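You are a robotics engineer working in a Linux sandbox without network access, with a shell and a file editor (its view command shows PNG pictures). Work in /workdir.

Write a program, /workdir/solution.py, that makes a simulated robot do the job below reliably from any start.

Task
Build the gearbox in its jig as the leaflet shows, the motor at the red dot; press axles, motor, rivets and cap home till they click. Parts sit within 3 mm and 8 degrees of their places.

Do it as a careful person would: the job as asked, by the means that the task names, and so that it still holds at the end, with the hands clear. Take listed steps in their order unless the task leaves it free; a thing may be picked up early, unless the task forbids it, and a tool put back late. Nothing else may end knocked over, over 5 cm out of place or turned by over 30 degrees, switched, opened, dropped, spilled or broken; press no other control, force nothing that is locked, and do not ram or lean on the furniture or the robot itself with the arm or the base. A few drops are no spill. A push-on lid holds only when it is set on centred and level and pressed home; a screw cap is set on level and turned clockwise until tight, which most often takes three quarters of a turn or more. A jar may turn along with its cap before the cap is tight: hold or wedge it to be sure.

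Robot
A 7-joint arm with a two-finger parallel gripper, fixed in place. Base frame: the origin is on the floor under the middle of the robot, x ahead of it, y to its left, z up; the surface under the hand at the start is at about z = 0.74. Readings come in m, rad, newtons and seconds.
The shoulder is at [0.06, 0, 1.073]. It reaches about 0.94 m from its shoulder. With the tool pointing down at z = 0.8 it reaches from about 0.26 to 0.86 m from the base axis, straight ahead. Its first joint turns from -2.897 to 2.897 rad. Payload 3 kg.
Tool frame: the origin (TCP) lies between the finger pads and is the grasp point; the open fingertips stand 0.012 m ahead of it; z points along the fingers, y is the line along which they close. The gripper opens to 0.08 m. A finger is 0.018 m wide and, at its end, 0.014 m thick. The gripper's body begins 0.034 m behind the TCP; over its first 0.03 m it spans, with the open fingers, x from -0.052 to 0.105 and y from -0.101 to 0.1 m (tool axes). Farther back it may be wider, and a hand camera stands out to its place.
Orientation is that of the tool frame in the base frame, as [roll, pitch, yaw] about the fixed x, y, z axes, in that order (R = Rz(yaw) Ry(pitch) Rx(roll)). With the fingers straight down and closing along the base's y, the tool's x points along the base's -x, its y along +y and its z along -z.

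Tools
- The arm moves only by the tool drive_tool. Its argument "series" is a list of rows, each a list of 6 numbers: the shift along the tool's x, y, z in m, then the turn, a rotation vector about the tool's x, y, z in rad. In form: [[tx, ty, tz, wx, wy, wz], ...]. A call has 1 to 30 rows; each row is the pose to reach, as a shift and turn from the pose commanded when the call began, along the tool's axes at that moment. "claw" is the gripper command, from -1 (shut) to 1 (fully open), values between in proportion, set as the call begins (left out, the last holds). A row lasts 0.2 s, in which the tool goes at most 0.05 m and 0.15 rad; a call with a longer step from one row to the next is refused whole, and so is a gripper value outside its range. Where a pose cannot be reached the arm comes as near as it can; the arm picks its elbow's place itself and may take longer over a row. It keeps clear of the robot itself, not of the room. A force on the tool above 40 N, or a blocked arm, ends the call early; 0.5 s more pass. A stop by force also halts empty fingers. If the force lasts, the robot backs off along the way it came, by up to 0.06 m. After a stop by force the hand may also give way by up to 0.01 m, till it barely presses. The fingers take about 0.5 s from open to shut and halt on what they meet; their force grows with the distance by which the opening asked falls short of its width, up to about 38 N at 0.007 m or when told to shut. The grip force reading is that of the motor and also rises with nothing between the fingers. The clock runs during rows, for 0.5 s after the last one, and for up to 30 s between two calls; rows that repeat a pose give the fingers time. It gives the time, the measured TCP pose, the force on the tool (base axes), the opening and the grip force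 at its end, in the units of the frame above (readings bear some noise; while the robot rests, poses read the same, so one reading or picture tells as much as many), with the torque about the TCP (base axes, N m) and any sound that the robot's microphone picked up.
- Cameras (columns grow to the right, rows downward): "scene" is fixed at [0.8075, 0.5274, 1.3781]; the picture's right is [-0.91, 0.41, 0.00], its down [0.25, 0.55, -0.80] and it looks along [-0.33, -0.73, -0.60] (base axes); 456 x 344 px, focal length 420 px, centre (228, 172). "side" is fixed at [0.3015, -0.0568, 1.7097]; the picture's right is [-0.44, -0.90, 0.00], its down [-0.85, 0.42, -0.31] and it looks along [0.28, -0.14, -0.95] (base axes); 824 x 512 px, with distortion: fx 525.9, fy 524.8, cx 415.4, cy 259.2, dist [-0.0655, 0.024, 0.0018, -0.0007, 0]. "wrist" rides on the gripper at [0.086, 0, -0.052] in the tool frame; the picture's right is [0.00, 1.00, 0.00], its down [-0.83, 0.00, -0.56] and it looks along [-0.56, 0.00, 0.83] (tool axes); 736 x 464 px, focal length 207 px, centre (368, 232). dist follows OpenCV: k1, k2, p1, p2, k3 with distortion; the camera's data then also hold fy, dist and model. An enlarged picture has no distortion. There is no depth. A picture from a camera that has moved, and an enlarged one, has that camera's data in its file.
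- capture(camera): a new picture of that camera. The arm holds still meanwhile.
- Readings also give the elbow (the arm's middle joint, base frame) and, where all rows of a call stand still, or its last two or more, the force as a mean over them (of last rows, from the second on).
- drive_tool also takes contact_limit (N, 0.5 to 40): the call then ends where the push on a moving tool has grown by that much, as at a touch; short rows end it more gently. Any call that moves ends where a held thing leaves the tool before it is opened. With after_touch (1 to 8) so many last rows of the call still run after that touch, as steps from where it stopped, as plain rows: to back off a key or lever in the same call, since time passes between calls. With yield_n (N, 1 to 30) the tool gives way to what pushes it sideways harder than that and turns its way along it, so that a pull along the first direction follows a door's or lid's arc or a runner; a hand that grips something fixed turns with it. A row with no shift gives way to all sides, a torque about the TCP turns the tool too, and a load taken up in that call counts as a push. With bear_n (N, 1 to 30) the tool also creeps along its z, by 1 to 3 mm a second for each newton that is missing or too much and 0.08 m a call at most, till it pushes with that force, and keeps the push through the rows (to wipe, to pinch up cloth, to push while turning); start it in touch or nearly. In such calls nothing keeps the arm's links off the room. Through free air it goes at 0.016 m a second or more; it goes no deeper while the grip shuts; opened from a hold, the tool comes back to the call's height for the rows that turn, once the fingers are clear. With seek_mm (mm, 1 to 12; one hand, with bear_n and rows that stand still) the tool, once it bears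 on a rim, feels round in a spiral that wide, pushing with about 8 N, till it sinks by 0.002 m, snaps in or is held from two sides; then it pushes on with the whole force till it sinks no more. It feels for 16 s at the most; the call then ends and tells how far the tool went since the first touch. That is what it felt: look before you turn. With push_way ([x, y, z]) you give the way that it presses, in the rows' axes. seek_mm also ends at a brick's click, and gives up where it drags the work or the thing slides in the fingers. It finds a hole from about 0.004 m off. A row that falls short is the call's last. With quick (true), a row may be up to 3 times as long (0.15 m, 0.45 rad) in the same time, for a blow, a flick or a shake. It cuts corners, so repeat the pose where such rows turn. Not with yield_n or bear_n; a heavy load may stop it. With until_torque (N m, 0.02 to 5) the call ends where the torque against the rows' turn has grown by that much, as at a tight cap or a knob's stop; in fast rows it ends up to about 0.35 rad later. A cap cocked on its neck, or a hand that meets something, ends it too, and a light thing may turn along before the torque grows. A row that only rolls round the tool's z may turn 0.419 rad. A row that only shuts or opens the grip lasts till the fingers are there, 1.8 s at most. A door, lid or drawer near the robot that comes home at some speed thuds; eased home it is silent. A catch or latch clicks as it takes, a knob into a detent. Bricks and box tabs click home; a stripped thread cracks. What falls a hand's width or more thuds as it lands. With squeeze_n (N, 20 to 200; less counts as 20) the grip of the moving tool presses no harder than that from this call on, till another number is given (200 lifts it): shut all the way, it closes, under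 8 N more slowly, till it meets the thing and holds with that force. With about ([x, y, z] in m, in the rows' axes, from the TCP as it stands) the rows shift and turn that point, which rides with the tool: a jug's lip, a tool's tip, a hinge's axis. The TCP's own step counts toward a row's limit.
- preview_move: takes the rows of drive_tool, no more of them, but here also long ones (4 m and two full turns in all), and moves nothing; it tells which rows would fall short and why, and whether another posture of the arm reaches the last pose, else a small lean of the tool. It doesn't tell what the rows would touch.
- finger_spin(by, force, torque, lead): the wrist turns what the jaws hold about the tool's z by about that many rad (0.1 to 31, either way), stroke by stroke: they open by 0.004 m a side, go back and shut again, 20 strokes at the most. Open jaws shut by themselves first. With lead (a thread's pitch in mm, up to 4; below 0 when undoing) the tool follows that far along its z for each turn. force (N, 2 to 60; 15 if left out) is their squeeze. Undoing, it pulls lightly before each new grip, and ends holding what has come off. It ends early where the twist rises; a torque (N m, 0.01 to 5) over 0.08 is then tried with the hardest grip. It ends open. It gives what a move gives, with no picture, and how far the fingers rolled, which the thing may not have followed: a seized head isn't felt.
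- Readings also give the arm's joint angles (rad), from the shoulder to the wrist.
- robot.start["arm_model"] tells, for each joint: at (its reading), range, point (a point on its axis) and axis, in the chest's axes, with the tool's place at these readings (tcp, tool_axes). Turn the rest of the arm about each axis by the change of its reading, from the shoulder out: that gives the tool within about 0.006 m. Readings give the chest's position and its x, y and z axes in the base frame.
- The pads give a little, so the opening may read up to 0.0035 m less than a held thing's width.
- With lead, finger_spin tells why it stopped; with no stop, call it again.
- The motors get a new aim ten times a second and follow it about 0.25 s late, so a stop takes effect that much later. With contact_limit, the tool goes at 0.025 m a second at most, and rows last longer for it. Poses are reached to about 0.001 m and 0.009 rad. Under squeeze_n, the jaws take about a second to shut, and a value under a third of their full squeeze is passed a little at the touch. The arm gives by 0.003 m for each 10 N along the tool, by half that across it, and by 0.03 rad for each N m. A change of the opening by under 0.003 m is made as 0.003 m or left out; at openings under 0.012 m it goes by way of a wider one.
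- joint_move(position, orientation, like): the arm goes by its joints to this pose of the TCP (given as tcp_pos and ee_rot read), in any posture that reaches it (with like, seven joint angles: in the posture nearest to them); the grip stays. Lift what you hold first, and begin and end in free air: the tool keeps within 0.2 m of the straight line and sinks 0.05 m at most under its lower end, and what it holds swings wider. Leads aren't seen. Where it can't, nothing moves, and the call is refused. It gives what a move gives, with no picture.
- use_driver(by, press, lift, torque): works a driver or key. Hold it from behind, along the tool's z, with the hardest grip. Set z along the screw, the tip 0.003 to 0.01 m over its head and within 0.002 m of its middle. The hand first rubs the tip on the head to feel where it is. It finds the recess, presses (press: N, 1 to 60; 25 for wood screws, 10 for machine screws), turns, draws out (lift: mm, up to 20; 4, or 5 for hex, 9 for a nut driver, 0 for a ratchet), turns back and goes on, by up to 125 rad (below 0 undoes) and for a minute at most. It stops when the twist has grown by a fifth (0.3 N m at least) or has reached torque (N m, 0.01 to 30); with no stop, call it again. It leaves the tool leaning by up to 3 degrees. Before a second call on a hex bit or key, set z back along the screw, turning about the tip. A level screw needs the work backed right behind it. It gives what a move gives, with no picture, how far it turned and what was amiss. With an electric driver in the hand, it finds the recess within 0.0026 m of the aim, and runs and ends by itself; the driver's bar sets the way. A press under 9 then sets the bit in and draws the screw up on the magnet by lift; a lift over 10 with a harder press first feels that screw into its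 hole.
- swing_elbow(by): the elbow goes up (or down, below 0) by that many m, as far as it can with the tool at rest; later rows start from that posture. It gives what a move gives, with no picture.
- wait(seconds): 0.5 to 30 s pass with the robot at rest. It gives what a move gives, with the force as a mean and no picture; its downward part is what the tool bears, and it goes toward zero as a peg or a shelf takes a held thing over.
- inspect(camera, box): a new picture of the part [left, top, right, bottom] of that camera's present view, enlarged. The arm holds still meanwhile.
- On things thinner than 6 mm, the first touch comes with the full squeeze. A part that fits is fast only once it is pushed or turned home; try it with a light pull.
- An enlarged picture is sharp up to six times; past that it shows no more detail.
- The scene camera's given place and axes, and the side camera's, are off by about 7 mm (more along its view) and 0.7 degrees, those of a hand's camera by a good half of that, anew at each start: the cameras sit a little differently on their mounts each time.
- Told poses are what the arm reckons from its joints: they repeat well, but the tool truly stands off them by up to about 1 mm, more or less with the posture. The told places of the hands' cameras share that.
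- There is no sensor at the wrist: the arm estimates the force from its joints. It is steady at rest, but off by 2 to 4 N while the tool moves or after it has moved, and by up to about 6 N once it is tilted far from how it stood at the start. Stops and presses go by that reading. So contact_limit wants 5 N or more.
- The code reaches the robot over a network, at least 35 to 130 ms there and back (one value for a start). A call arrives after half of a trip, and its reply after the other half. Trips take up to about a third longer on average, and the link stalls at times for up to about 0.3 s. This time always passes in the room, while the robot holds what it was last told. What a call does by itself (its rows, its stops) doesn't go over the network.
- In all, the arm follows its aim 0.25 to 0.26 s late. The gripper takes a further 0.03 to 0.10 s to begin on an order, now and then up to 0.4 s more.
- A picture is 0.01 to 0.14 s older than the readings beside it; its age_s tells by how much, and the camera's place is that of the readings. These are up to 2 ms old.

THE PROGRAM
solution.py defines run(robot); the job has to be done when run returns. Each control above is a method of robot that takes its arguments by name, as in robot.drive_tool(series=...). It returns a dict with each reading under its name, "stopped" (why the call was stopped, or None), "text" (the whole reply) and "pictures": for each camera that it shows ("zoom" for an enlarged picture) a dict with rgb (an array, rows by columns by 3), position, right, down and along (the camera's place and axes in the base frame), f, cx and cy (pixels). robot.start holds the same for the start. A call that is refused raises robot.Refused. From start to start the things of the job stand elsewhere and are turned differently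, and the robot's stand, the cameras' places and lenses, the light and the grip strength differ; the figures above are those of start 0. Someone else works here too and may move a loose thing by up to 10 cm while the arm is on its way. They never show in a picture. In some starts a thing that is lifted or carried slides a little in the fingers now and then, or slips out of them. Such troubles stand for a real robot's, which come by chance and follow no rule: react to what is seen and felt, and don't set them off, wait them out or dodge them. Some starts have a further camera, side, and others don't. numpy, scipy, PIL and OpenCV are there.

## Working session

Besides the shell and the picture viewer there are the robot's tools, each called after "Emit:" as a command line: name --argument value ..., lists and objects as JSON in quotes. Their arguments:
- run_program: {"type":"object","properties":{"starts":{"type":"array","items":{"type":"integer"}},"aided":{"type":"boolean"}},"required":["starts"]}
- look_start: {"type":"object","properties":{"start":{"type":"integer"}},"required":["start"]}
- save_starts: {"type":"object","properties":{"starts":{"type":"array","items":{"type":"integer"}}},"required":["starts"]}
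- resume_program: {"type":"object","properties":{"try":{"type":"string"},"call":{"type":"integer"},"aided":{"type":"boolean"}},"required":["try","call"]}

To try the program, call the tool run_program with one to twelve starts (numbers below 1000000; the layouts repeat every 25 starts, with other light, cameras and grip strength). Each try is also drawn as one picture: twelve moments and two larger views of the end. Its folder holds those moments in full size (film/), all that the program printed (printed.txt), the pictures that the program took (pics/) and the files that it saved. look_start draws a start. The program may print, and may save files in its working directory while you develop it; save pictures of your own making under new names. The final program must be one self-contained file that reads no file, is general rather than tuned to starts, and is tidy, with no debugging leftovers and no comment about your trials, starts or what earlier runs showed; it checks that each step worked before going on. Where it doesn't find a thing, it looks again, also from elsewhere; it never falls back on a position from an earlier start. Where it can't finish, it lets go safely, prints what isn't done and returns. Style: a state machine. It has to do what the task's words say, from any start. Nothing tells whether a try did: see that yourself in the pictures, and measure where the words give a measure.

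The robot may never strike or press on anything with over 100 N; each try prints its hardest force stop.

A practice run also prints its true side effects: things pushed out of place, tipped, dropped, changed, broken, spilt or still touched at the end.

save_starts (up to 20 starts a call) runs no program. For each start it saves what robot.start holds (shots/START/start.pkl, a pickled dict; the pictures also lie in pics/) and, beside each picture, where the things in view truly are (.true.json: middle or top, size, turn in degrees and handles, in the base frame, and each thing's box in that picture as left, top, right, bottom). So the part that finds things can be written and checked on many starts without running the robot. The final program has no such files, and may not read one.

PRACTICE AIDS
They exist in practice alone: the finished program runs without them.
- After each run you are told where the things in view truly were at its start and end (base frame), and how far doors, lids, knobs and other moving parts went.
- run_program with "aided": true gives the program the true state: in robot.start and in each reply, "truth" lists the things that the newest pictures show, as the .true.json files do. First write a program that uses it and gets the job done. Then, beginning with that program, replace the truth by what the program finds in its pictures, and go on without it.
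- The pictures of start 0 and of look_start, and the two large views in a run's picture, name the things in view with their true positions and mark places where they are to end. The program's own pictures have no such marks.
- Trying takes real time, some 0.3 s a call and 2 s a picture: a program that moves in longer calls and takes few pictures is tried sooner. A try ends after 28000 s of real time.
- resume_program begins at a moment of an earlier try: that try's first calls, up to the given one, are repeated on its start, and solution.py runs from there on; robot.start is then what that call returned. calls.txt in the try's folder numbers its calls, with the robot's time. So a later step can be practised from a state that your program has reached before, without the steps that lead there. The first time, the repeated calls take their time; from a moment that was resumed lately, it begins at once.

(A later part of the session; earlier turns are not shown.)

```bash
cd /workdir && ls && wc -l src/* && cat src/j_job.py | head -420
```

```text
build.py
dev
m.png
m1.png
m2.png
mont.py
pics
runs
shots
solution.py
src
start0
summ.py
   106 src/a_head.py
   147 src/b_shape.py
   176 src/c_models.py
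   227 src/d_view.py
   226 src/e_arm.py
   285 src/f_plan.py
   104 src/g_eyes.py
   324 src/h_find.py
   335 src/i_bench.py
   678 src/j_job.py
  2608 total


# ---------------------------------------------------------------- the job

class State(Enum):
    SURVEY = auto()
    SEARCH = auto()
    CHOOSE = auto()
    VERIFY = auto()
    LOCATE = auto()
    PLAN = auto()
    PICK = auto()
    RAKE = auto()
    EMPTY = auto()
    POUR = auto()
    CARRY = auto()
    ALIGN = auto()
    INSERT = auto()
    PRESS = auto()
    WITHDRAW = auto()
    RELEASE = auto()
    CHECK = auto()
    FINISH = auto()
    DONE = auto()


STATIONS = ((-280, -400), (-280, -250), (-280, -100), (-100, -100), (80, -100), (80, -250), (-100, -250),
            (80, -400), (-100, -400))
# The tries to insert a part: how far the measured error is trusted, and a shift in mm toward the camera and across.
RETRIES = ((1, 0, 0), (1, 0, 0), (0.3, 0, 0), (0.7, 0.9, 0), (0.7, -0.9, 0), (0.7, 0, 0.9), (0.7, 0, -0.9))
SURE = 0.5              # a part that scores less from afar may be something else
MOST_LOOKS = 24         # for one step of the leaflet
MOST_SEARCHES = 6


class Job:
    """The state machine. Each state is the method of its name and returns the state that follows."""

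    def __init__(self, robot):
        self.robot = robot
        self.arm = Arm(robot)
        self.eyes = Eyes(robot, self.arm)
        self.bench = None
        self.first_views = []   # of the whole field
        self.views = []         # the latest such
        self.doubted = []       # kinds and places at which a part was not found or could not be taken
        self.mislaid = {}       # for a kind of which a part was dropped or has gone: where it was last
        self.suspects = []      # the steps of the axles of which one was heard to pop out of its snap
        self.step = None
        self.part = None        # the part that is being worked on
        self.aside = False      # whether that part is only in the way
        self.raked = None       # the part that the plate is to draw out of a corner
        self.guided = False     # whether it stands in its guide, short of its seat
        self.move = None
        self.held = None        # the part's pose in the tool while it is held
        self.grip = 0.0         # the opening on it
        self.askew = False      # whether it sits between the fingers in a way that could not be made out
        self.pours = 0          # how often the case was to be tipped out
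        self.shift = np.zeros(3)    # of this try from where the goal was measured
        self.error = np.eye(4)  # what makes told poses true at the goal
        self.begin_step(STEPS[0])

    def run(self):
        state = State.SURVEY
        while state is not State.DONE:
            state = self.enter(state)

    def enter(self, state):
        return getattr(self, state.name.lower())()

    def begin_step(self, step):
        self.step = step
        self.tries = Counter()
        self.looked_from = []
        self.arm.clicked = False

    # ------------------------------------------------------------ moving and looking

    def travel(self, T, gap=None, again=True):
        """Goes up, over and down to a pose by the shortest way that has room. Tells whether it arrived."""
        arm, bench = self.arm, self.bench
        if arm.contorted:
            self.straighten()
        relief = bench.overview(self.part if self.held is not None else None)
        load = [BODY, finger_points(0, max(arm.gap, gap or 0) / MM)]
        if self.held is not None:
            load.append(apply(self.held, self.part.kind.shape.corners))
        load = np.vstack(load)

        def routes():
            if self.held is not None:
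                yield [*relief.skim(np.array(arm.path([T], 0.015)), load, bench.floor), T]
            elif min(arm.aim[2, 3], T[2, 3]) > bench.floor + 0.065:
                yield [T]
            for hubs, height in itertools.product(((), (0,), (1,), (0, 1)), (0.09, 0.13, 0.2, 0.28)):
                ends = [moved(P, EZ * max(0.0, bench.floor + height - P[2, 3])) for P in (arm.aim, T)]
                middle = [pose(bench.free_spot() + EZ * height, ends[i][:3, :3]) for i in hubs]
                yield [ends[0], *middle, ends[1], T]

        best = (np.inf,)
        for route in routes():
            poses = np.array(arm.path(route, 0.015))
            tight, wide = relief.clearance(poses, load)
            risk = 8 * (wide < 8 * MM).sum() + 200 * (tight < 0).sum() + 200 * (arm.joints.solve(poses)[1] < 0.03).sum()
            best = min(best, (risk + len(poses), route), key=first)
            if risk == 0:
                break
        stopped = arm.move(*best[1], speed=0.04 if self.held is None else 0.025, rest=2, gap=gap)
        if self.held is not None and self.lost():
            return False
        if stopped and again:
            self.straighten()
            return self.travel(T, gap, False)
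        if stopped:
            bench.failed.append(T)
        return not stopped

    def straighten(self):
        """Takes the arm back to its usual posture, high above the middle of the field."""
        arm, bench = self.arm, self.bench
        bearing = arm.joints.bearing(at(bench.field, -100, -200))
        hub = (arm.joints.shoulder + 0.55 * direction(bearing)) * (1, 1, 0) + (bench.floor + 0.22) * EZ
        risen = nudged(arm.aim, np.r_[0, 0, max(bench.floor + 0.17 - arm.aim[2, 3], 0.03), arm.wrist_bend])
        arm.move(risen, speed=0.02)
        arm.move(pose(hub, arm.aim[:3, :3]))
        arm.unwind(pose(hub, tool_axes(bearing)))

    def rise(self, height):
        return self.arm.move(moved(self.arm.aim, EZ * height), speed=0.012, rest=1)

    def photo(self, points, margin):
        return self.bench.clutter.mark(self.eyes.look(points, margin))

    def scan(self, field, round_):
        """Pictures of the whole field; each round takes them from other places."""
        dx, dy, yaw = ((0, 0, 0), (-60, 50, 25), (-30, -30, -25))[round_ % 3]
        R = tool_axes(heading(field) + (90 + yaw) * DEG)
        views = []
        for i, (x, y) in enumerate(STATIONS):
            place = at(field, x + dx, y + dy, 200) - R[:, 0] * 0.087
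            excess = distance(place[:2], self.arm.joints.shoulder[:2]) - 0.76
            T = pose(place - max(excess, 0.0) * direction(self.arm.joints.bearing(place)), R)
            if self.bench:
                self.travel(T if yaw else self.first_views[i].tool)
            else:
                self.arm.move(T, rest=2)
            views.append(self.eyes.look_down())
        return views

    def take_stock(self, views, levels):
        """Finds the loose parts and the clutter in pictures of the whole field. What is new in them counts most."""
        bench, field = self.bench, self.bench.field
        self.views = views
        bench.loose = [part for part in bench.loose if part.score > SURE]
        missing = bench.missing()
        for kind in filter(missing.get, (CASE, PLATE)):
            met, T = spot_slab(kind, views, field, bench.things())
            if met > 0.35:
                bench.loose.append(Thing(kind, T))
        if len(bench.fixtures) < 3:
            bench.fixtures += [Thing(REST, flat_pose(*part.pose[:2, 3], bench.floor, heading(part.pose)))
                               for part in bench.loose if part.kind is PLATE]
        stale = [view is not old and distance(view.eye, old.eye) < 25 * MM and view.unchanged(old, bench.floor + 8 * MM)
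                 for view, old in zip(views, self.first_views)]
        for least, kinds in ((80, (OUTPUT, GEAR, ROLLER)), (36, (CAP, *SLEEVES, MOTOR)), (26, (RIVET, AXLE))):
            bench.map_clutter(views, least)
            for kind in filter(missing.get, kinds):
                for view, same in zip(views, stale):
                    bench.clutter.mark(view).weight *= 1 - 0.75 * same * (kind in self.mislaid)
                doubted = [place for other, place in self.doubted if other is kind]
                parts = find_parts(kind, missing[kind], views, field, bench.things(), levels, doubted, self.mislaid.get(kind))
                parts = [part for part in parts if bench.carries(part, 10 * MM)]
                bench.loose += parts[:missing[kind]]
                bench.spares[kind] = parts[missing[kind]:][:3]
        bench.map_clutter(views)

    def measure(self):
        """Looks at the part from two sides and corrects its pose. Tells whether it is there."""
        bench, part = self.bench, self.part
        views = []
        for T in sorted(bench.look_poses(part, self.eyes, self.looked_from), key=lambda T: distance(T, self.arm.aim)):
            self.travel(T)
            views.append(self.photo(part.middle, 1.3 * part.kind.radius + 0.01))
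        if not views:
            return False
        if bench.built and bench.on_jig(part):
            error, _ = bench.register(views, bench.jig)
            for view in views:
                view.pose = error @ view.pose
        if part.kind.length:
            solids = [thing.solid for thing in bench.things(part)]
            T, _ = fit_pose(views, part.kind, part.pose, (5, 5, 3, 1, 1, 4), (4, 2.5, 1.5), solids)
            T, score = fit_pose(views, part.kind, T, (2, 2, 2, 3, 3, 2), (1.5, 1, 0.6, 0.4, 0.25), solids)
        else:
            score, T = identify(part.kind, part.middle, views, bench.things(part), bench.floor, part.pose)
        found = Thing(part.kind, T, score)
        if score < self.least_score(found) or not bench.carries(found, 4 * MM, part):
            self.looked_from += [view.eye for view in views]
            return False
        part.pose, part.score = moved(T, EZ * max(bench.floor - np.vstack(found.blocks)[:, 2].min(), 0.0)), 1.0
        return True

    def least_score(self, found):
        """How well the part must match to be believed: less where it is known to be, more where edges mimic it."""
        if found.kind is AXLE and self.bench.clutter.near(found.middle):
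            return 0.7
        if self.part.score == 1 and distance(found.middle, self.part.middle) < 4 * MM:
            return 0.33
        return {MOTOR: 0.42, AXLE: 0.57}.get(found.kind, 0.5) - 0.03 * max(self.tries["search"] - 3, 0)

    def give_up_place(self):
        """Forgets where the part was thought to be. Tells whether the latest search has another place for it."""
        bench, part = self.bench, self.part
        self.doubted.append((part.kind, part.middle))
        bench.loose.remove(part)
        if not bench.spares.get(part.kind):
            return False
        bench.loose.append(bench.spares[part.kind].pop(0))
        bench.map_clutter(self.views)
        return True

    def may_pour(self):
        """Whether an axle has gone astray while the case holds nothing else that would fall out."""
        fast = all(step.kind in (CASE, AXLE) for step in self.bench.built)
        return self.step.kind is AXLE and AXLE in self.mislaid and fast and self.pours < 3

    def close_up(self, fixture, points):
        """A close picture of some points on the jig or the board; also measures the error of told poses there."""
        views = [self.photo(np.vstack(fixture.blocks), 3 * MM), self.photo(points, 8 * MM)]
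        self.error, _ = self.bench.register(views, fixture)
        return views[1]

    def find_in_hand(self, view):
        """Measures how the part sits between the fingers, where it may have slid or swung. Tells how well it matches."""
        kind, T, axes = self.part.kind, view.tool @ self.held, frame_along(-EZ, view.tool[:3, 0])

        def fitted(kind, start, widths, spread=(0.6, 0.3, 1.5, 0.7, 4, 0.7)):
            found, met = fit_pose([view], kind, start, spread, widths, axes=axes)
            return found, met - 0.004 * max(np.linalg.norm(rotvec(found @ inv(T))) / DEG - 3, 0)

        stayed = fitted(kind, T, (1.2, 0.8, 0.5, 0.35, 0.25, 0.15), (0.4, 0.3, 1.5, 0.5, 1, 0.5))
        pads, plain = pose(at(view.tool, z=6)), replace(kind, toothed=None, pitch=0)
        swings = (0, 8, -8, 16, -16, 24, -24, 32, -32) if stayed[1] < 0.7 else (0,)
        starts = [moved(pads @ pose(R=rot(axes[:, 1] * swing * DEG)) @ inv(pads) @ T, -EZ * depth * MM)
                  for swing in swings for depth in (-7.5, -5, -2.5, 0, 2.5, 5, 8)]
        rough = sorted((fitted(plain, start, (1.2, 0.8, 0.5)) for start in starts), key=second)
        slid = max((fitted(kind, start, (0.6, 0.35, 0.25, 0.15)) for start, _ in rough[-3:]), key=second)
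        found, met = slid if slid[1] > stayed[1] + 0.08 else stayed
        if met > 0.3:
            self.held = inv(view.tool) @ found
        return met

    def in_hand(self):
        """The present hold, as the only way to take the part."""
        self.part.pose = self.arm.aim @ self.held
        return [[Grasp(0.0, self.arm.aim, self.part.pose, self.move.width)]]

    def lower(self, tool, enough):
        """Lowers the tool to a pose, or to so far above it, easing the part past a rim. Tells whether it got there."""
        arm = self.arm
        for _ in range(4):
            arm.creep(tool, 7, 1.2 * MM)
            short = arm.pose[2, 3] - tool[2, 3]
            if short < enough:
                return True
            if self.lost() or arm.blocked or arm.press(9, min(short, 2.5 * MM)) < min(short - 0.7 * MM, 1.5 * MM):
                break
        return False

    def set_down(self):
        """Lowers what is held onto a free spot till it touches, and lets go."""
        arm = self.arm
        spot = pose(self.bench.free_spot(self.part), tool_axes(yaw_and_lean(arm.aim)[0]))
        self.travel(moved(spot, 0.07 * EZ))
        arm.creep(moved(arm.aim, EZ * (spot[2, 3] + 13 * MM - arm.aim[2, 3])), 7, 1.5 * MM)
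        self.part.pose = arm.pose @ self.held
        arm.grip(self.grip + OPENING * MM)
        self.held = None
        self.rise(50 * MM)

    def offset_from_seat(self):
        """The part's distance from its seat sideways and upward (mm), and its turn from it (degrees)."""
        kind, seat = self.part.kind, self.bench.seat(self.step)
        shift = (self.part.middle - at(seat, z=kind.height / 2)) / MM
        turn = min(angle_between(T[:3, 2], self.part.pose[:3, 2]) if kind.round else
                   np.linalg.norm(rotvec(inv(T) @ self.part.pose)) for T in alike_poses(kind, seat, 1))
        return math.hypot(*shift[:2]), shift[2], turn / DEG

    def judge(self):
        """Decides from the part's measured pose what it needs next."""
        self.guided = False
        if self.aside or self.part.kind is not self.step.kind:
            return State.PLAN
        across, above, turn = self.offset_from_seat()
        if across > 2.5 or turn > 10 or above > self.step.entry - 0.5:
            return State.PLAN
        if above < -4 and self.part.kind in SLEEVES:
            self.bench.undo(next(step for step in STEPS if step.kind is GEAR and step.seat[0] == self.step.seat[0]))
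            return State.CHOOSE
        fast = self.arm.clicked or not self.step.clicks or self.tries["press"] >= 2
        if fast and above < (2.0 if self.arm.clicked else 1.3) and turn < 5:
            self.part.pose = self.bench.seat(self.step)
            self.bench.loose.remove(self.part)
            self.bench.built[self.step] = self.part
            if self.suspects[:1] == [self.step]:
                self.suspects = [] if self.arm.clicked else self.suspects[1:]
            return State.CHOOSE
        self.guided = self.tries["home"] < 2 * self.tries["seat"] + 2
        return State.PLAN

    def lost(self):
        return self.arm.gap < max(self.arm.asked + 0.6 * MM, self.grip - 3 * MM)

    # ------------------------------------------------------------ the states

    def survey(self):
        """Finds the bench and how the camera sits on the hand, then every part."""
        arm, eyes = self.arm, self.eyes
        views = [View(picture) for picture in self.robot.start["pictures"].values()]
        for turn in (0, -50, 100, -150, 200):
            if turn:
                centre = pose(arm.joints.shoulder)
                arm.move(centre @ flat_pose(0, 0, 0, turn * DEG) @ inv(centre) @ arm.aim, rest=1)
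                views = [View(self.robot.capture(camera=name)["pictures"][name]) for name in ("wrist", "scene")]
            score, rough = max((spot_board([view], flat_pose(0, 0, TABLE, 0), (-1000, 1000), (-1000, 1000), 10, 5)
                                for view in views), key=first)
            if score > 1.1:
                break
        else:
            return State.FINISH
        views = self.scan(rough, self.tries["survey"])
        fingers = []
        for gap in (0.016, 0.07):
            arm.move(pose(at(rough, -150, -330, 90), arm.aim[:3, :3]), gap=gap, rest=3)
            fingers.append(eyes.look_at_fingers())
        eyes.fit_place(fingers)
        for view in views:
            eyes.correct(view)
        _, rough = spot_board(views, rough, (-260, 260), (-200, 200), 3, 2)
        board = Thing(BOARD, fit_pose(views, BOARD, rough, (5, 5, 3, 0.01, 0.01, 2), (4, 2.5, 1.5))[0])
        met = eyes.fit_turn(views, [board], (2, 1.2, 0.8, 0.5))
        eyes.balance(views, board)
        jig_met, T = spot_slab(JIG, views, board.pose, [board])
        if min(met, jig_met) < 0.45:
            self.tries["survey"] += 1
            return State.SURVEY if self.tries["survey"] < 3 else State.FINISH
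        jig = Thing(JIG, T)
        eyes.fit_place(fingers)
        eyes.fit_turn(views, [board, jig], (1, 0.6, 0.4, 0.3))
        self.bench = Bench(arm.joints, board, jig)
        self.bench.loose = [Thing(AXLE, board.pose @ pose(np.r_[place, HOLDERS[AXLE][1]] * MM)) for place in AXLE_CUPS]
        self.first_views = views
        self.take_stock(views, (5, 11, 17, 25))
        return State.CHOOSE

    def search(self):
        """Looks over the whole field again."""
        self.tries["search"] += 1
        if self.tries["search"] == 3 and self.may_pour():
            return State.EMPTY
        if self.tries["search"] > MOST_SEARCHES:
            return State.FINISH
        views = self.scan(self.bench.field, self.tries["search"] - 1)
        self.bench.follow_board(views)
        self.take_stock(views, (2, 7, 12, 18, 25, 33, 41, 50))
        return State.CHOOSE

    def choose(self):
        """Takes the next part of the leaflet in turn, after whatever else lies on the jig.

        Before the case and before the plate it makes sure of every part, so that none is an unknown obstacle.
        Before the plate it also fetches what lies in a corner, as the plate may be needed to rake that out.
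        """
        bench = self.bench
        if self.suspects and self.suspects[0] in bench.built:
            bench.undo(self.suspects[0])
        step = next((step for step in STEPS if step not in bench.built), None)
        if step is None:
            return State.FINISH
        if step is not self.step:
            self.begin_step(step)
        stocktaking = step.kind in (CASE, PLATE)
        unsure = [part for part in bench.loose if part.score < SURE and stocktaking]
        in_the_way = [part for part in bench.loose if part.kind is not step.kind and bench.on_jig(part)
                      and not (bench.built and self.tries[part] >= 2)]
        parts = [part for part in bench.loose if part.kind is step.kind]
        if step.kind is PLATE:
            in_the_way += [part for part in bench.loose if part.kind is not PLATE and self.tries[part] < 3 and bench.cornered(part)]
        self.aside, self.raked = bool(in_the_way), None
        if unsure:
            self.part = min(unsure, key=lambda part: distance(part.middle, self.arm.aim[:3, 3]))
            return State.VERIFY
        if stocktaking and bench.missing() and self.tries["search"] < 2:
            return State.SEARCH
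        if in_the_way:
            self.part = min(in_the_way, key=lambda part: self.tries[part] - part.middle[2])
        elif parts:
            self.part = min(parts, key=lambda part: self.tries[part] + distance(part.middle, bench.seat(step)[:3, 3]))
        return State.LOCATE if in_the_way or parts else State.SEARCH

    def verify(self):
        """Looks closely at what may or may not be a part."""
        if not self.measure():
            self.give_up_place()
        return State.CHOOSE

    def locate(self):
        """Measures the part's pose before it is taken."""
        self.tries["look"] += 1
        if self.tries["look"] > MOST_LOOKS:
            return State.FINISH
        if self.tries[self.part] < 4 and self.measure():
            return self.judge()
        if self.part.score > SURE:
            self.mislaid[self.part.kind] = self.part.middle
        return State.CHOOSE if self.give_up_place() else State.SEARCH

    def plan(self):
        """Chooses a grasp and where to bring the part with it."""
        bench = self.bench
```

```bash
cd /workdir && cat src/i_bench.py
```

```text
# ---------------------------------------------------------------- the leaflet's steps and the bench

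@dataclass(eq=False)
class Step:
    kind: Kind
    seat: tuple             # in mm from the middle of the case's underside
    entry: float            # the part is guided over so many mm above its seat
    lifts: tuple = (0,)     # the heights above its seat at which it may be let go
    clicks: bool = False


AXLE_TOP = 37
STEPS = [
    Step(CASE, (0, 0, 0), 6),
    *(Step(AXLE, (x, 0, 4), top - 4, clicks=True) for x, top in zip(AXLE_X, BOSS_TOPS)),
    *(Step(GEAR, (x, 0, top), AXLE_TOP - top, (30 - top, 31.5 - top)) for x, top in zip(AXLE_X[:3], BOSS_TOPS)),
    Step(OUTPUT, (AXLE_X[3], 0, BOSS_TOPS[3]), AXLE_TOP - BOSS_TOPS[3], (7.5, 9)),
    Step(MOTOR, (MOTOR_X, 0, 8.75), 9, (0, 2, 4, 5.5), clicks=True),
    *(Step(kind, (x, 0, top + 7.5), AXLE_TOP - top - 7.5, (23 - top, 24.5 - top)) for kind, x, top in zip(SLEEVES, AXLE_X, BOSS_TOPS)),
    Step(PLATE, (0, 0, 34), 21),
    *(Step(RIVET, (x, y, 28), 9, (0, 2, 4), clicks=True) for x, y in POSTS),
    Step(ROLLER, (AXLE_X[3], 0, 37), 18, (0, 3, 6)),
    Step(CAP, (AXLE_X[3], 0, 49), 6, (0, 2), clicks=True)]

# What holds a part upright on the board: the places, the height of the part's underside, the guided depth.
HOLDERS = {AXLE: (AXLE_CUPS, 6, 11), RIVET: (RIVET_CUPS, 9, 9), MOTOR: ([MOTOR_RING], 10, 7)}
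UPSIDE_DOWN = pose(R=DOWN)
RAKE = 80 * MM          # how far a part is drawn out of a corner
FAR = 0.79              # beyond this reach the hand has to lean


@dataclass(eq=False)
class Goal:
    """A place to bring a part to, with all the poses in which it may be let go there."""
    name: str
    seat: np.ndarray
    entry: float
    poses: np.ndarray
    costs: np.ndarray
    ends: np.ndarray = None     # for raking, where it is drawn to from each pose


def alike_poses(kind, T, count=24):
    """The poses that a part cannot be told apart in."""
    turns = list(spins(np.zeros(3), count if kind.round else 2 if kind is MOTOR else 1))
    flips = [np.eye(4), pose(EZ * kind.height * MM, rot(EX * math.pi))][:1 + kind.flips]
    return [T @ turn @ flip for flip in flips for turn in turns]


def guided_goal(name, kind, seat, entry, lifts, cost):
    rows = [(moved(T, EZ * lift * MM), cost + 0.2 * (lift - lifts[0])) for lift in lifts for T in alike_poses(kind, seat)]
    return Goal(name, seat, entry * MM, *map(np.array, zip(*rows)))


class Bench:
    """What is known of where everything is."""

    def __init__(self, joints, board, jig):
        self.joints, self.board, self.jig = joints, board, jig
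        self.field = board.pose     # the frame in which the bench is searched
        self.fixtures = [board, jig]
        self.loose = []
        self.spares = {}        # for each kind, the next likeliest places of a part
        self.built = {}         # the part of each step that is done
        self.failed = []        # poses that the tool did not get to, or that were of no use
        self.clutter = None

    @property
    def floor(self):
        return self.field[2, 3]

    def things(self, but=None):
        return [thing for thing in [*self.fixtures, *self.built.values(), *self.loose] if thing is not but]

    def missing(self):
        """How many parts of each kind are nowhere to be seen."""
        return Counter(step.kind for step in STEPS if step not in self.built) - Counter(part.kind for part in self.loose)

    def carries(self, part, slack, but=None):
        """Whether the bench or a known thing lies close under a part."""
        corners = np.vstack(part.blocks)
        low, high = corners.min(0) - slack, corners.max(0) + slack
        blocks = [block for thing in self.things(but) for block in thing.blocks]
        return low[2] < self.floor or any((block.max(0) > low).all() and (block.min(0) < high).all() for block in blocks)

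    def seat(self, step):
        return self.jig.pose @ pose(np.add(step.seat, (0, 0, JIG_TOP)) * MM)

    def register(self, views, fixture):
        """What makes told poses true near the jig or the board, in the posture of these views."""
        whole = near = fixture.kind.shape
        if fixture is self.jig and STEPS[0] in self.built:
            near = Shape()
            for step in self.built:
                near.include(step.kind.shape, np.add(step.seat, (0, 0, JIG_TOP)), rims=not step.kind.toothed)
            whole = Shape().include(near).include(whole)
        solids = [part.solid for part in self.loose if distance(part.middle, fixture.middle) < 0.2]

        def error(x):
            return fixture.pose @ flat_pose(*x) @ inv(fixture.pose)

        x = np.zeros(4)
        for shape, spread, widths in ((whole, (1.5, 1.5, 0.5, 0.3), (2, 1.3, 0.8, 0.5)),
                                      (near, (0.4, 0.4, 0.1, 0.3), (0.5, 0.35, 0.25))):
            x, met = fit_edges(lambda x: [(v, shape, fixture.pose, solids, error(x) @ v.pose) for v in views],
                               x, np.array(spread) * (MM, MM, MM, DEG), widths)
        return error(x) if met > 0.25 else np.eye(4), met

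    def follow_board(self, views):
        """Finds the loose board anew; where it has been moved, what lies on it has gone along."""
        before, halves = self.board.pose, BOARD.shape.corners.max(0)[:2]
        _, rough = spot_board(views, self.field, (-260, 260), (-200, 200), 3, 2)
        rough[2, 3] = self.floor
        T, met = fit_pose(views, BOARD, rough, (5, 5, 0.01, 0.01, 0.01, 2), (4, 2.5, 1.5, 1))
        if met > 0.4 and max(distance(at(T, x), at(before, x)) for x in (-150, 150)) > 2.5 * MM:
            self.board.pose = T
            for part in self.loose:
                if (np.abs(apply(inv(before), part.middle)[:2]) < halves).all():
                    part.pose = T @ inv(before) @ part.pose

    def map_clutter(self, views, least=16):
        self.clutter = Clutter(views, self.field, self.things(), least, self.clutter)

    def on_jig(self, part):
        return (np.abs(apply(inv(self.jig.pose), part.middle)[:2]) < np.array([76, 42]) * MM + min(part.kind.radius, 0.03) / 2).all()

    def undo(self, step):
        """Counts a step as not done, and with it those whose parts keep the hand from its part."""
        for later in STEPS[STEPS.index(step):]:
            on_its_axis = later.seat[:2] == step.seat[:2] and later.kind is not GEAR
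            covers = later.seat[0] >= step.seat[0] if step.kind is GEAR else on_its_axis
            if (covers or later.kind is PLATE) and later in self.built:
                self.loose.append(self.built.pop(later))

    def relief(self, things, centre, half, cell, margins):
        origin = centre[:2] - half * MM
        points = grid(flat_pose(*origin, 0, 0), (0, 2 * half), (0, 2 * half), cell)
        heights = np.zeros(points.shape[:2], np.float32)
        for block in sorted((block for thing in things for block in thing.blocks), key=lambda b: b[:, 2].max()):
            fill_hull(heights, (block[:, :2] - origin) / (cell * MM), float(block[:, 2].max()))
        return Relief(np.maximum(heights, self.clutter.at(points) + np.float32(self.floor)), origin, cell * MM, margins)

    def overview(self, but=None):
        return self.relief(self.things(but), at(self.field, -100, -130), 640, 4, (6, 14))

    def site(self, centre, part, lying_there=True, reach=50):
        guards = [Thing(GUARD, axle.pose) for step, axle in self.built.items()
                  if step.kind is AXLE and distance(axle.middle[:2], centre[:2]) > 12 * MM]
        near = self.relief(self.things(part) + guards, centre, reach + part.kind.radius / MM, 0.5, (0.6, 1.5, 3))
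        return Site(self.joints, near, self.overview(None if lying_there else part), self.failed)

    def free_spot(self, part=None):
        """An open place on the mat that the arm reaches with ease, away from where a part lies now."""
        relief = self.overview()
        heights = relief.maps[0]
        room = cv2.distanceTransform(np.uint8(heights < self.floor + MM), cv2.DIST_L2, 5) * relief.cell
        points = np.dstack([*np.meshgrid(*[o + np.arange(len(heights)) * relief.cell for o in relief.origin]), 0 * heights + self.floor])
        reach = np.linalg.norm((points - self.joints.shoulder)[..., :2], axis=2)
        wanted = 0.085 + (part.kind.radius if part else 0) / 2
        score = np.minimum(room, wanted) - np.maximum(np.abs(reach - 0.52) - 0.06, 0)
        score -= 0.03 * np.linalg.norm(points - self.jig.pose[:3, 3], axis=2)
        return points[np.unravel_index(score.argmax(), score.shape)]

    def open_goal(self, name, part, turns, costs, lifts=(0.5,)):
        """Poses on a free spot, for some turns of the part."""
        spot, rows = self.free_spot(part), []
        for (R, cost), lift in itertools.product(zip(turns, costs), lifts):
            T = about_middle(part.kind, spot, R)
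            rise = self.floor + lift * MM - apply(T, part.kind.shape.corners)[:, 2].min()
            rows.append((moved(T, EZ * rise), cost + 0.15 * lift))
        return Goal(name, pose(spot), 0.0, *map(np.array, zip(*rows)))

    def goals(self, part, step, used):
        """Where a part may go next, best first: its seat, or a place from which that is easier to reach."""
        kind, tilt = part.kind, tilt_of(part.pose)
        tilt = min(tilt, math.pi - tilt) if kind.flips else tilt
        if step:
            cost = 5.0 * (tilt > 25 * DEG and kind not in (RIVET, MOTOR) and used["upright"] + used["holder"] < 3)
            yield guided_goal("seat", kind, self.seat(step), step.entry, step.lifts, cost)
        if kind in HOLDERS:
            yield from self.holder_goals(part, 3.0 + 3 * used["holder"])
        else:
            for share, cost in ((0, 3.0), (0.3, 3.5), (0.6, 5.0), (0.9, 7.0)):
                if not share or share * kind.tipping < tilt and not kind.length:
                    yield self.tilted_goal("upright", part, share * kind.tipping, cost + 3 * used["upright"])
        if not kind.length and kind is not GEAR and tilt > 40 * DEG:
            for angle, cost in ((90, 5.0), (105, 6.0)) if tilt > 140 * DEG else ((90, 9.0),):
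                yield self.tilted_goal("lying", part, angle * DEG, cost + 4 * used["lying"])

    def holder_goals(self, part, cost):
        """The free holders of a part's kind that are nearest to the jig."""
        places, height, entry = HOLDERS[part.kind]
        seats = [self.board.pose @ pose(np.r_[place, height] * MM) for place in places]
        seats = [T for T in seats if all(distance(other.middle[:2], T[:2, 3]) > 0.012 + other.kind.radius / 2
                                         for other in self.loose if not other.kind.length)]
        for T in sorted(seats, key=lambda T: distance(T[:3, 3], self.jig.pose[:3, 3]))[:2]:
            yield guided_goal("holder", replace(part.kind, flats=False), T, entry, (0, 2, 4), cost)

    def tilted_goal(self, name, part, tilt, cost):
        """A free spot, with the part tilted by an angle; a lying part is best left across the arm's reach."""
        outward = direction(self.joints.bearing(self.free_spot(part)))
        ends = [T[:3, :3] for T in alike_poses(part.kind, np.eye(4), 1)][::1 + (part.kind is MOTOR)]
        turns = [rot(EZ * angle * DEG) @ rot(EY * side * tilt) @ end
                 for angle in range(0, 360, 30 if tilt else 15) for side in (SIDES if tilt else (1,)) for end in ends]
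        costs = [cost + 3 * abs(R[:, 2] @ outward) * (name == "lying") for R in turns]
        return self.open_goal(name, part, turns, costs, (0.5, 4, 12, 28) if tilt else (0.5, 3))

    def plan(self, part, step, used):
        """The next move for a part, or None where the hand has no room to take it."""
        site = self.site(part.middle, part)
        ways, best = [grasps for grasps in ways_to_take(part.kind, part.pose, site) if grasps], None
        for goal in self.goals(part, step, used) if ways else ():
            if not best or goal.costs.min() + min(grasps[0].cost for grasps in ways) < best.cost:
                best = self.plan_onward(part, ways, goal, best)
        for slant in (0, 8, -8, 15, -15, 20, -20):
            if not best and slant == 8 and self.reach(part) > FAR - 0.05:
                best = self.plan_rake(part)
            if not best or best.cost > 16 and not slant:
                ways += rough_ways(part.kind, part.pose, site, slant)
                best = self.plan_onward(part, ways, self.aside_goal(part, 11.0 + 6 * used["aside"]), best)
        return best

    def reach(self, part):
        return distance(part.middle[:2], self.joints.shoulder[:2])

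    def holds_on(self, part, shift=np.zeros(3)):
        """In how many ways the hand has room to take a part squarely where it lies, or some way from there."""
        return sum(map(len, ways_to_take(part.kind, moved(part.pose, shift), self.site(part.middle + shift, part))))

    def cornered(self, part):
        return self.reach(part) > FAR or not self.holds_on(part)

    def loose_plate(self):
        return next((part for part in self.loose if part.kind is PLATE), None)

    def rake_goals(self, part, plate, end, stuck):
        """One end of the plate slopes down behind a part and draws it toward the robot, best to where it can be taken.

        In the big hole the part follows the plate; at a plain edge it mostly goes the way that the edge faces.
        """
        corners, inward = np.vstack(part.blocks), -direction(self.joints.bearing(part.middle))
        drawn = [thing for thing in self.loose if thing is plate or distance(thing.middle, part.middle) < 0.06]
        before, after = (self.relief(things, part.middle, 220, 1, (2,))
                         for things in (self.things(part), [thing for thing in self.things() if thing not in drawn]))
        outline = np.array([(x, y, 0) for x in range(-68, 69, 4) for y in range(-27, 28, 6)]) * MM
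        yaws = [yaw for yaw in np.arange(0, 360, 5) * DEG if direction(yaw) @ inward > 0.5]
        rows = []
        for yaw, slope, offset in itertools.product(yaws, (22, 28, 35, 42, 50), (0, -4, 4, -12, 12)):
            back, caught = direction(yaw), end < 0 and abs(offset) < 5
            foot = part.middle + back * (((corners - part.middle) @ back).min() - 4 * MM) + np.cross(EZ, back) * offset * MM
            foot[2] = corners[:, 2].min() + 1.5 * MM
            T = pose(foot, rot(EZ * yaw) @ rot(-EY * slope * DEG)) @ flat_pose(68 * MM, 0, 0, math.pi * (end > 0))
            for swerve in np.arange(-30, 31, 10) * DEG:
                way, course = direction(yaw + swerve), direction(yaw + swerve * (1 if caught else 0.3))
                lead = np.ptp(corners[:, 2]) / math.tan(slope * DEG) / (way @ back)
                if before.room(apply(T, outline) - way * lead)[0] < 0:
                    continue
                steps = np.arange(-lead, RAKE, 4 * MM)[:, None, None]
                free = np.minimum(after.room(apply(T, outline) + steps * way)[0],
                                  after.room(corners + 1.5 * MM * EZ + (steps + lead / 2).clip(0) * course)[0]) > 0
                drag = steps[np.argmin(np.r_[free, False]) - 1].item()
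                if drag > 20 * MM and free[0]:
                    cost = 6 * (1 - course @ inward) + 4 * (1 - drag / RAKE) + ((slope - 40) / 15) ** 2 + abs(offset) / 8
                    cost += (1 if caught else 3) * (0.5 + (swerve / 0.5) ** 2) + stuck(*np.round(course * drag / (8 * MM)))
                    rows.append((moved(T, -way * lead), cost, moved(T, way * drag)))
        rows.sort(key=second)
        return [Goal("rake", part.pose, 0.0, *map(np.array, zip(*rows[i:i + 200]))) for i in range(0, len(rows), 200)]

    def plan_rake(self, part):
        """How to take the plate, as long as it is loose, and draw a small part out of its corner with it."""
        plate, best = self.loose_plate(), None
        if not plate or part.kind.length:
            return None
        ways, site = list(ways_to_take(PLATE, plate.pose, self.site(plate.middle, plate))), self.site(part.middle, plate, False, 160)
        stuck = cache(lambda *cell: 7 / (1 + self.holds_on(part, np.array(cell) * 8 * MM) / 15))
        for end in SIDES:
            far_holds = [[grasp for grasp in way if end * (inv(grasp.part) @ grasp.tool)[0, 3] < -20 * MM] for way in ways]
            for goal in self.rake_goals(part, plate, end, stuck):
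                best = cheapest_move(far_holds, goal, site, best)
        return best

    def plan_pour(self, case):
        """How to take the case and tip it over a free spot, the motor's cradle uppermost."""
        ways = list(ways_to_take(CASE, case.pose, self.site(case.middle, case)))
        slopes = list(itertools.product(range(0, 360, 15), (115, 125, 135)))
        turns = [rot(EZ * yaw * DEG) @ rot(EY * tilt * DEG) for yaw, tilt in slopes]
        goal = self.open_goal("pour", case, turns, [(135 - tilt) / 4 for _, tilt in slopes], (3, 15, 30))
        return cheapest_move(ways, goal, replace(self.site(goal.seat[:3, 3], case, False), most_tilt=90 * DEG))

    def aside_goal(self, part, cost=0.0):
        """A free spot, with the part leaning as it does now."""
        turns = [rot(EZ * angle * DEG) @ part.pose[:3, :3] for angle in range(0, 360, 15)]
        return self.open_goal("aside", part, turns, [cost] * len(turns), (1.5, 10, 20, 35))

    def plan_onward(self, part, ways, goal, best=None):
        site = self.site(goal.seat[:3, 3], part, False, 50 if goal.ends is None else 160)
        return cheapest_move(ways, goal, site, best)

    def plan_push(self, part, step):
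        """An upright grasp with which to bring home a part that is in its guide already."""
        seat = self.seat(step)
        up = EZ * max(part.middle[2] - at(seat, z=part.kind.height / 2)[2], 0.0)
        home = moved(part.pose, -up)
        grasps = [grasp for way in ways_to_take(part.kind, home, self.site(part.middle, part)) for grasp in way]
        best = min(grasps, key=lambda grasp: grasp.cost + 4 * tilt_of(grasp.tool @ UPSIDE_DOWN), default=None)
        return best and replace(best, tool=moved(best.tool, up), part=moved(best.part, up), spot=best.part,
                                goal=Goal("home", best.part, step.entry * MM, None, None))

    def look_poses(self, part, eyes, avoid):
        """Two poses of the tool, turned alike, from which the camera sees a part well."""
        centre, scale = part.middle, 1.6 if part.kind.length else 1.0
        bearing = self.joints.bearing(centre)
        pairs, costs = [], []
        for yaw, lean, (x, z, cost) in itertools.product(np.arange(12) * 30 * DEG + bearing, (0, 15, 30), LOOKS):
            R = tool_axes(yaw, direction(bearing - math.pi / 2) * lean * DEG)
            pairs.append([pose(centre - R @ (x, 45 * side, z) * MM * scale, R) for side in SIDES])
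            cost += 2 * abs(R[:, 1] @ part.pose[:3, 2]) * (part.kind is AXLE)
            costs.append(cost + sum(max(0.0, 1.2 - distance(eyes.camera(pairs[-1][0])[:3, 3], old) / 0.1) for old in avoid))
        pairs = np.array(pairs)
        costs = costs + Site(self.joints, None, self.overview(), self.failed).rate(pairs, finger_points(0, 80), aloft=True).mean(1)
        points = apply(part.pose, part.kind.shape.corners[::3]) * 0.8 + centre * 0.2
        others = [thing for thing in self.things(part) if distance(thing.middle, centre) < thing.kind.radius + 0.05]
        best = np.argsort(costs)[:40]
        for i in best:
            for T in pairs[i]:
                eye = eyes.camera(T)[:3, 3]
                costs[i] += 2 * np.mean(sum(thing.hides(points, eye) for thing in others) > 0)
        i = min(best, key=lambda i: costs[i])
        return list(pairs[i]) if np.isfinite(costs[i]) else []


# Where a part may lie in the tool's x and z (mm) to be looked at, and what each choice costs.
LOOKS = ((45, 75, 0.1), (10, 80, 0.0), (-35, 85, 0.6), (-80, 110, 1.5))
```

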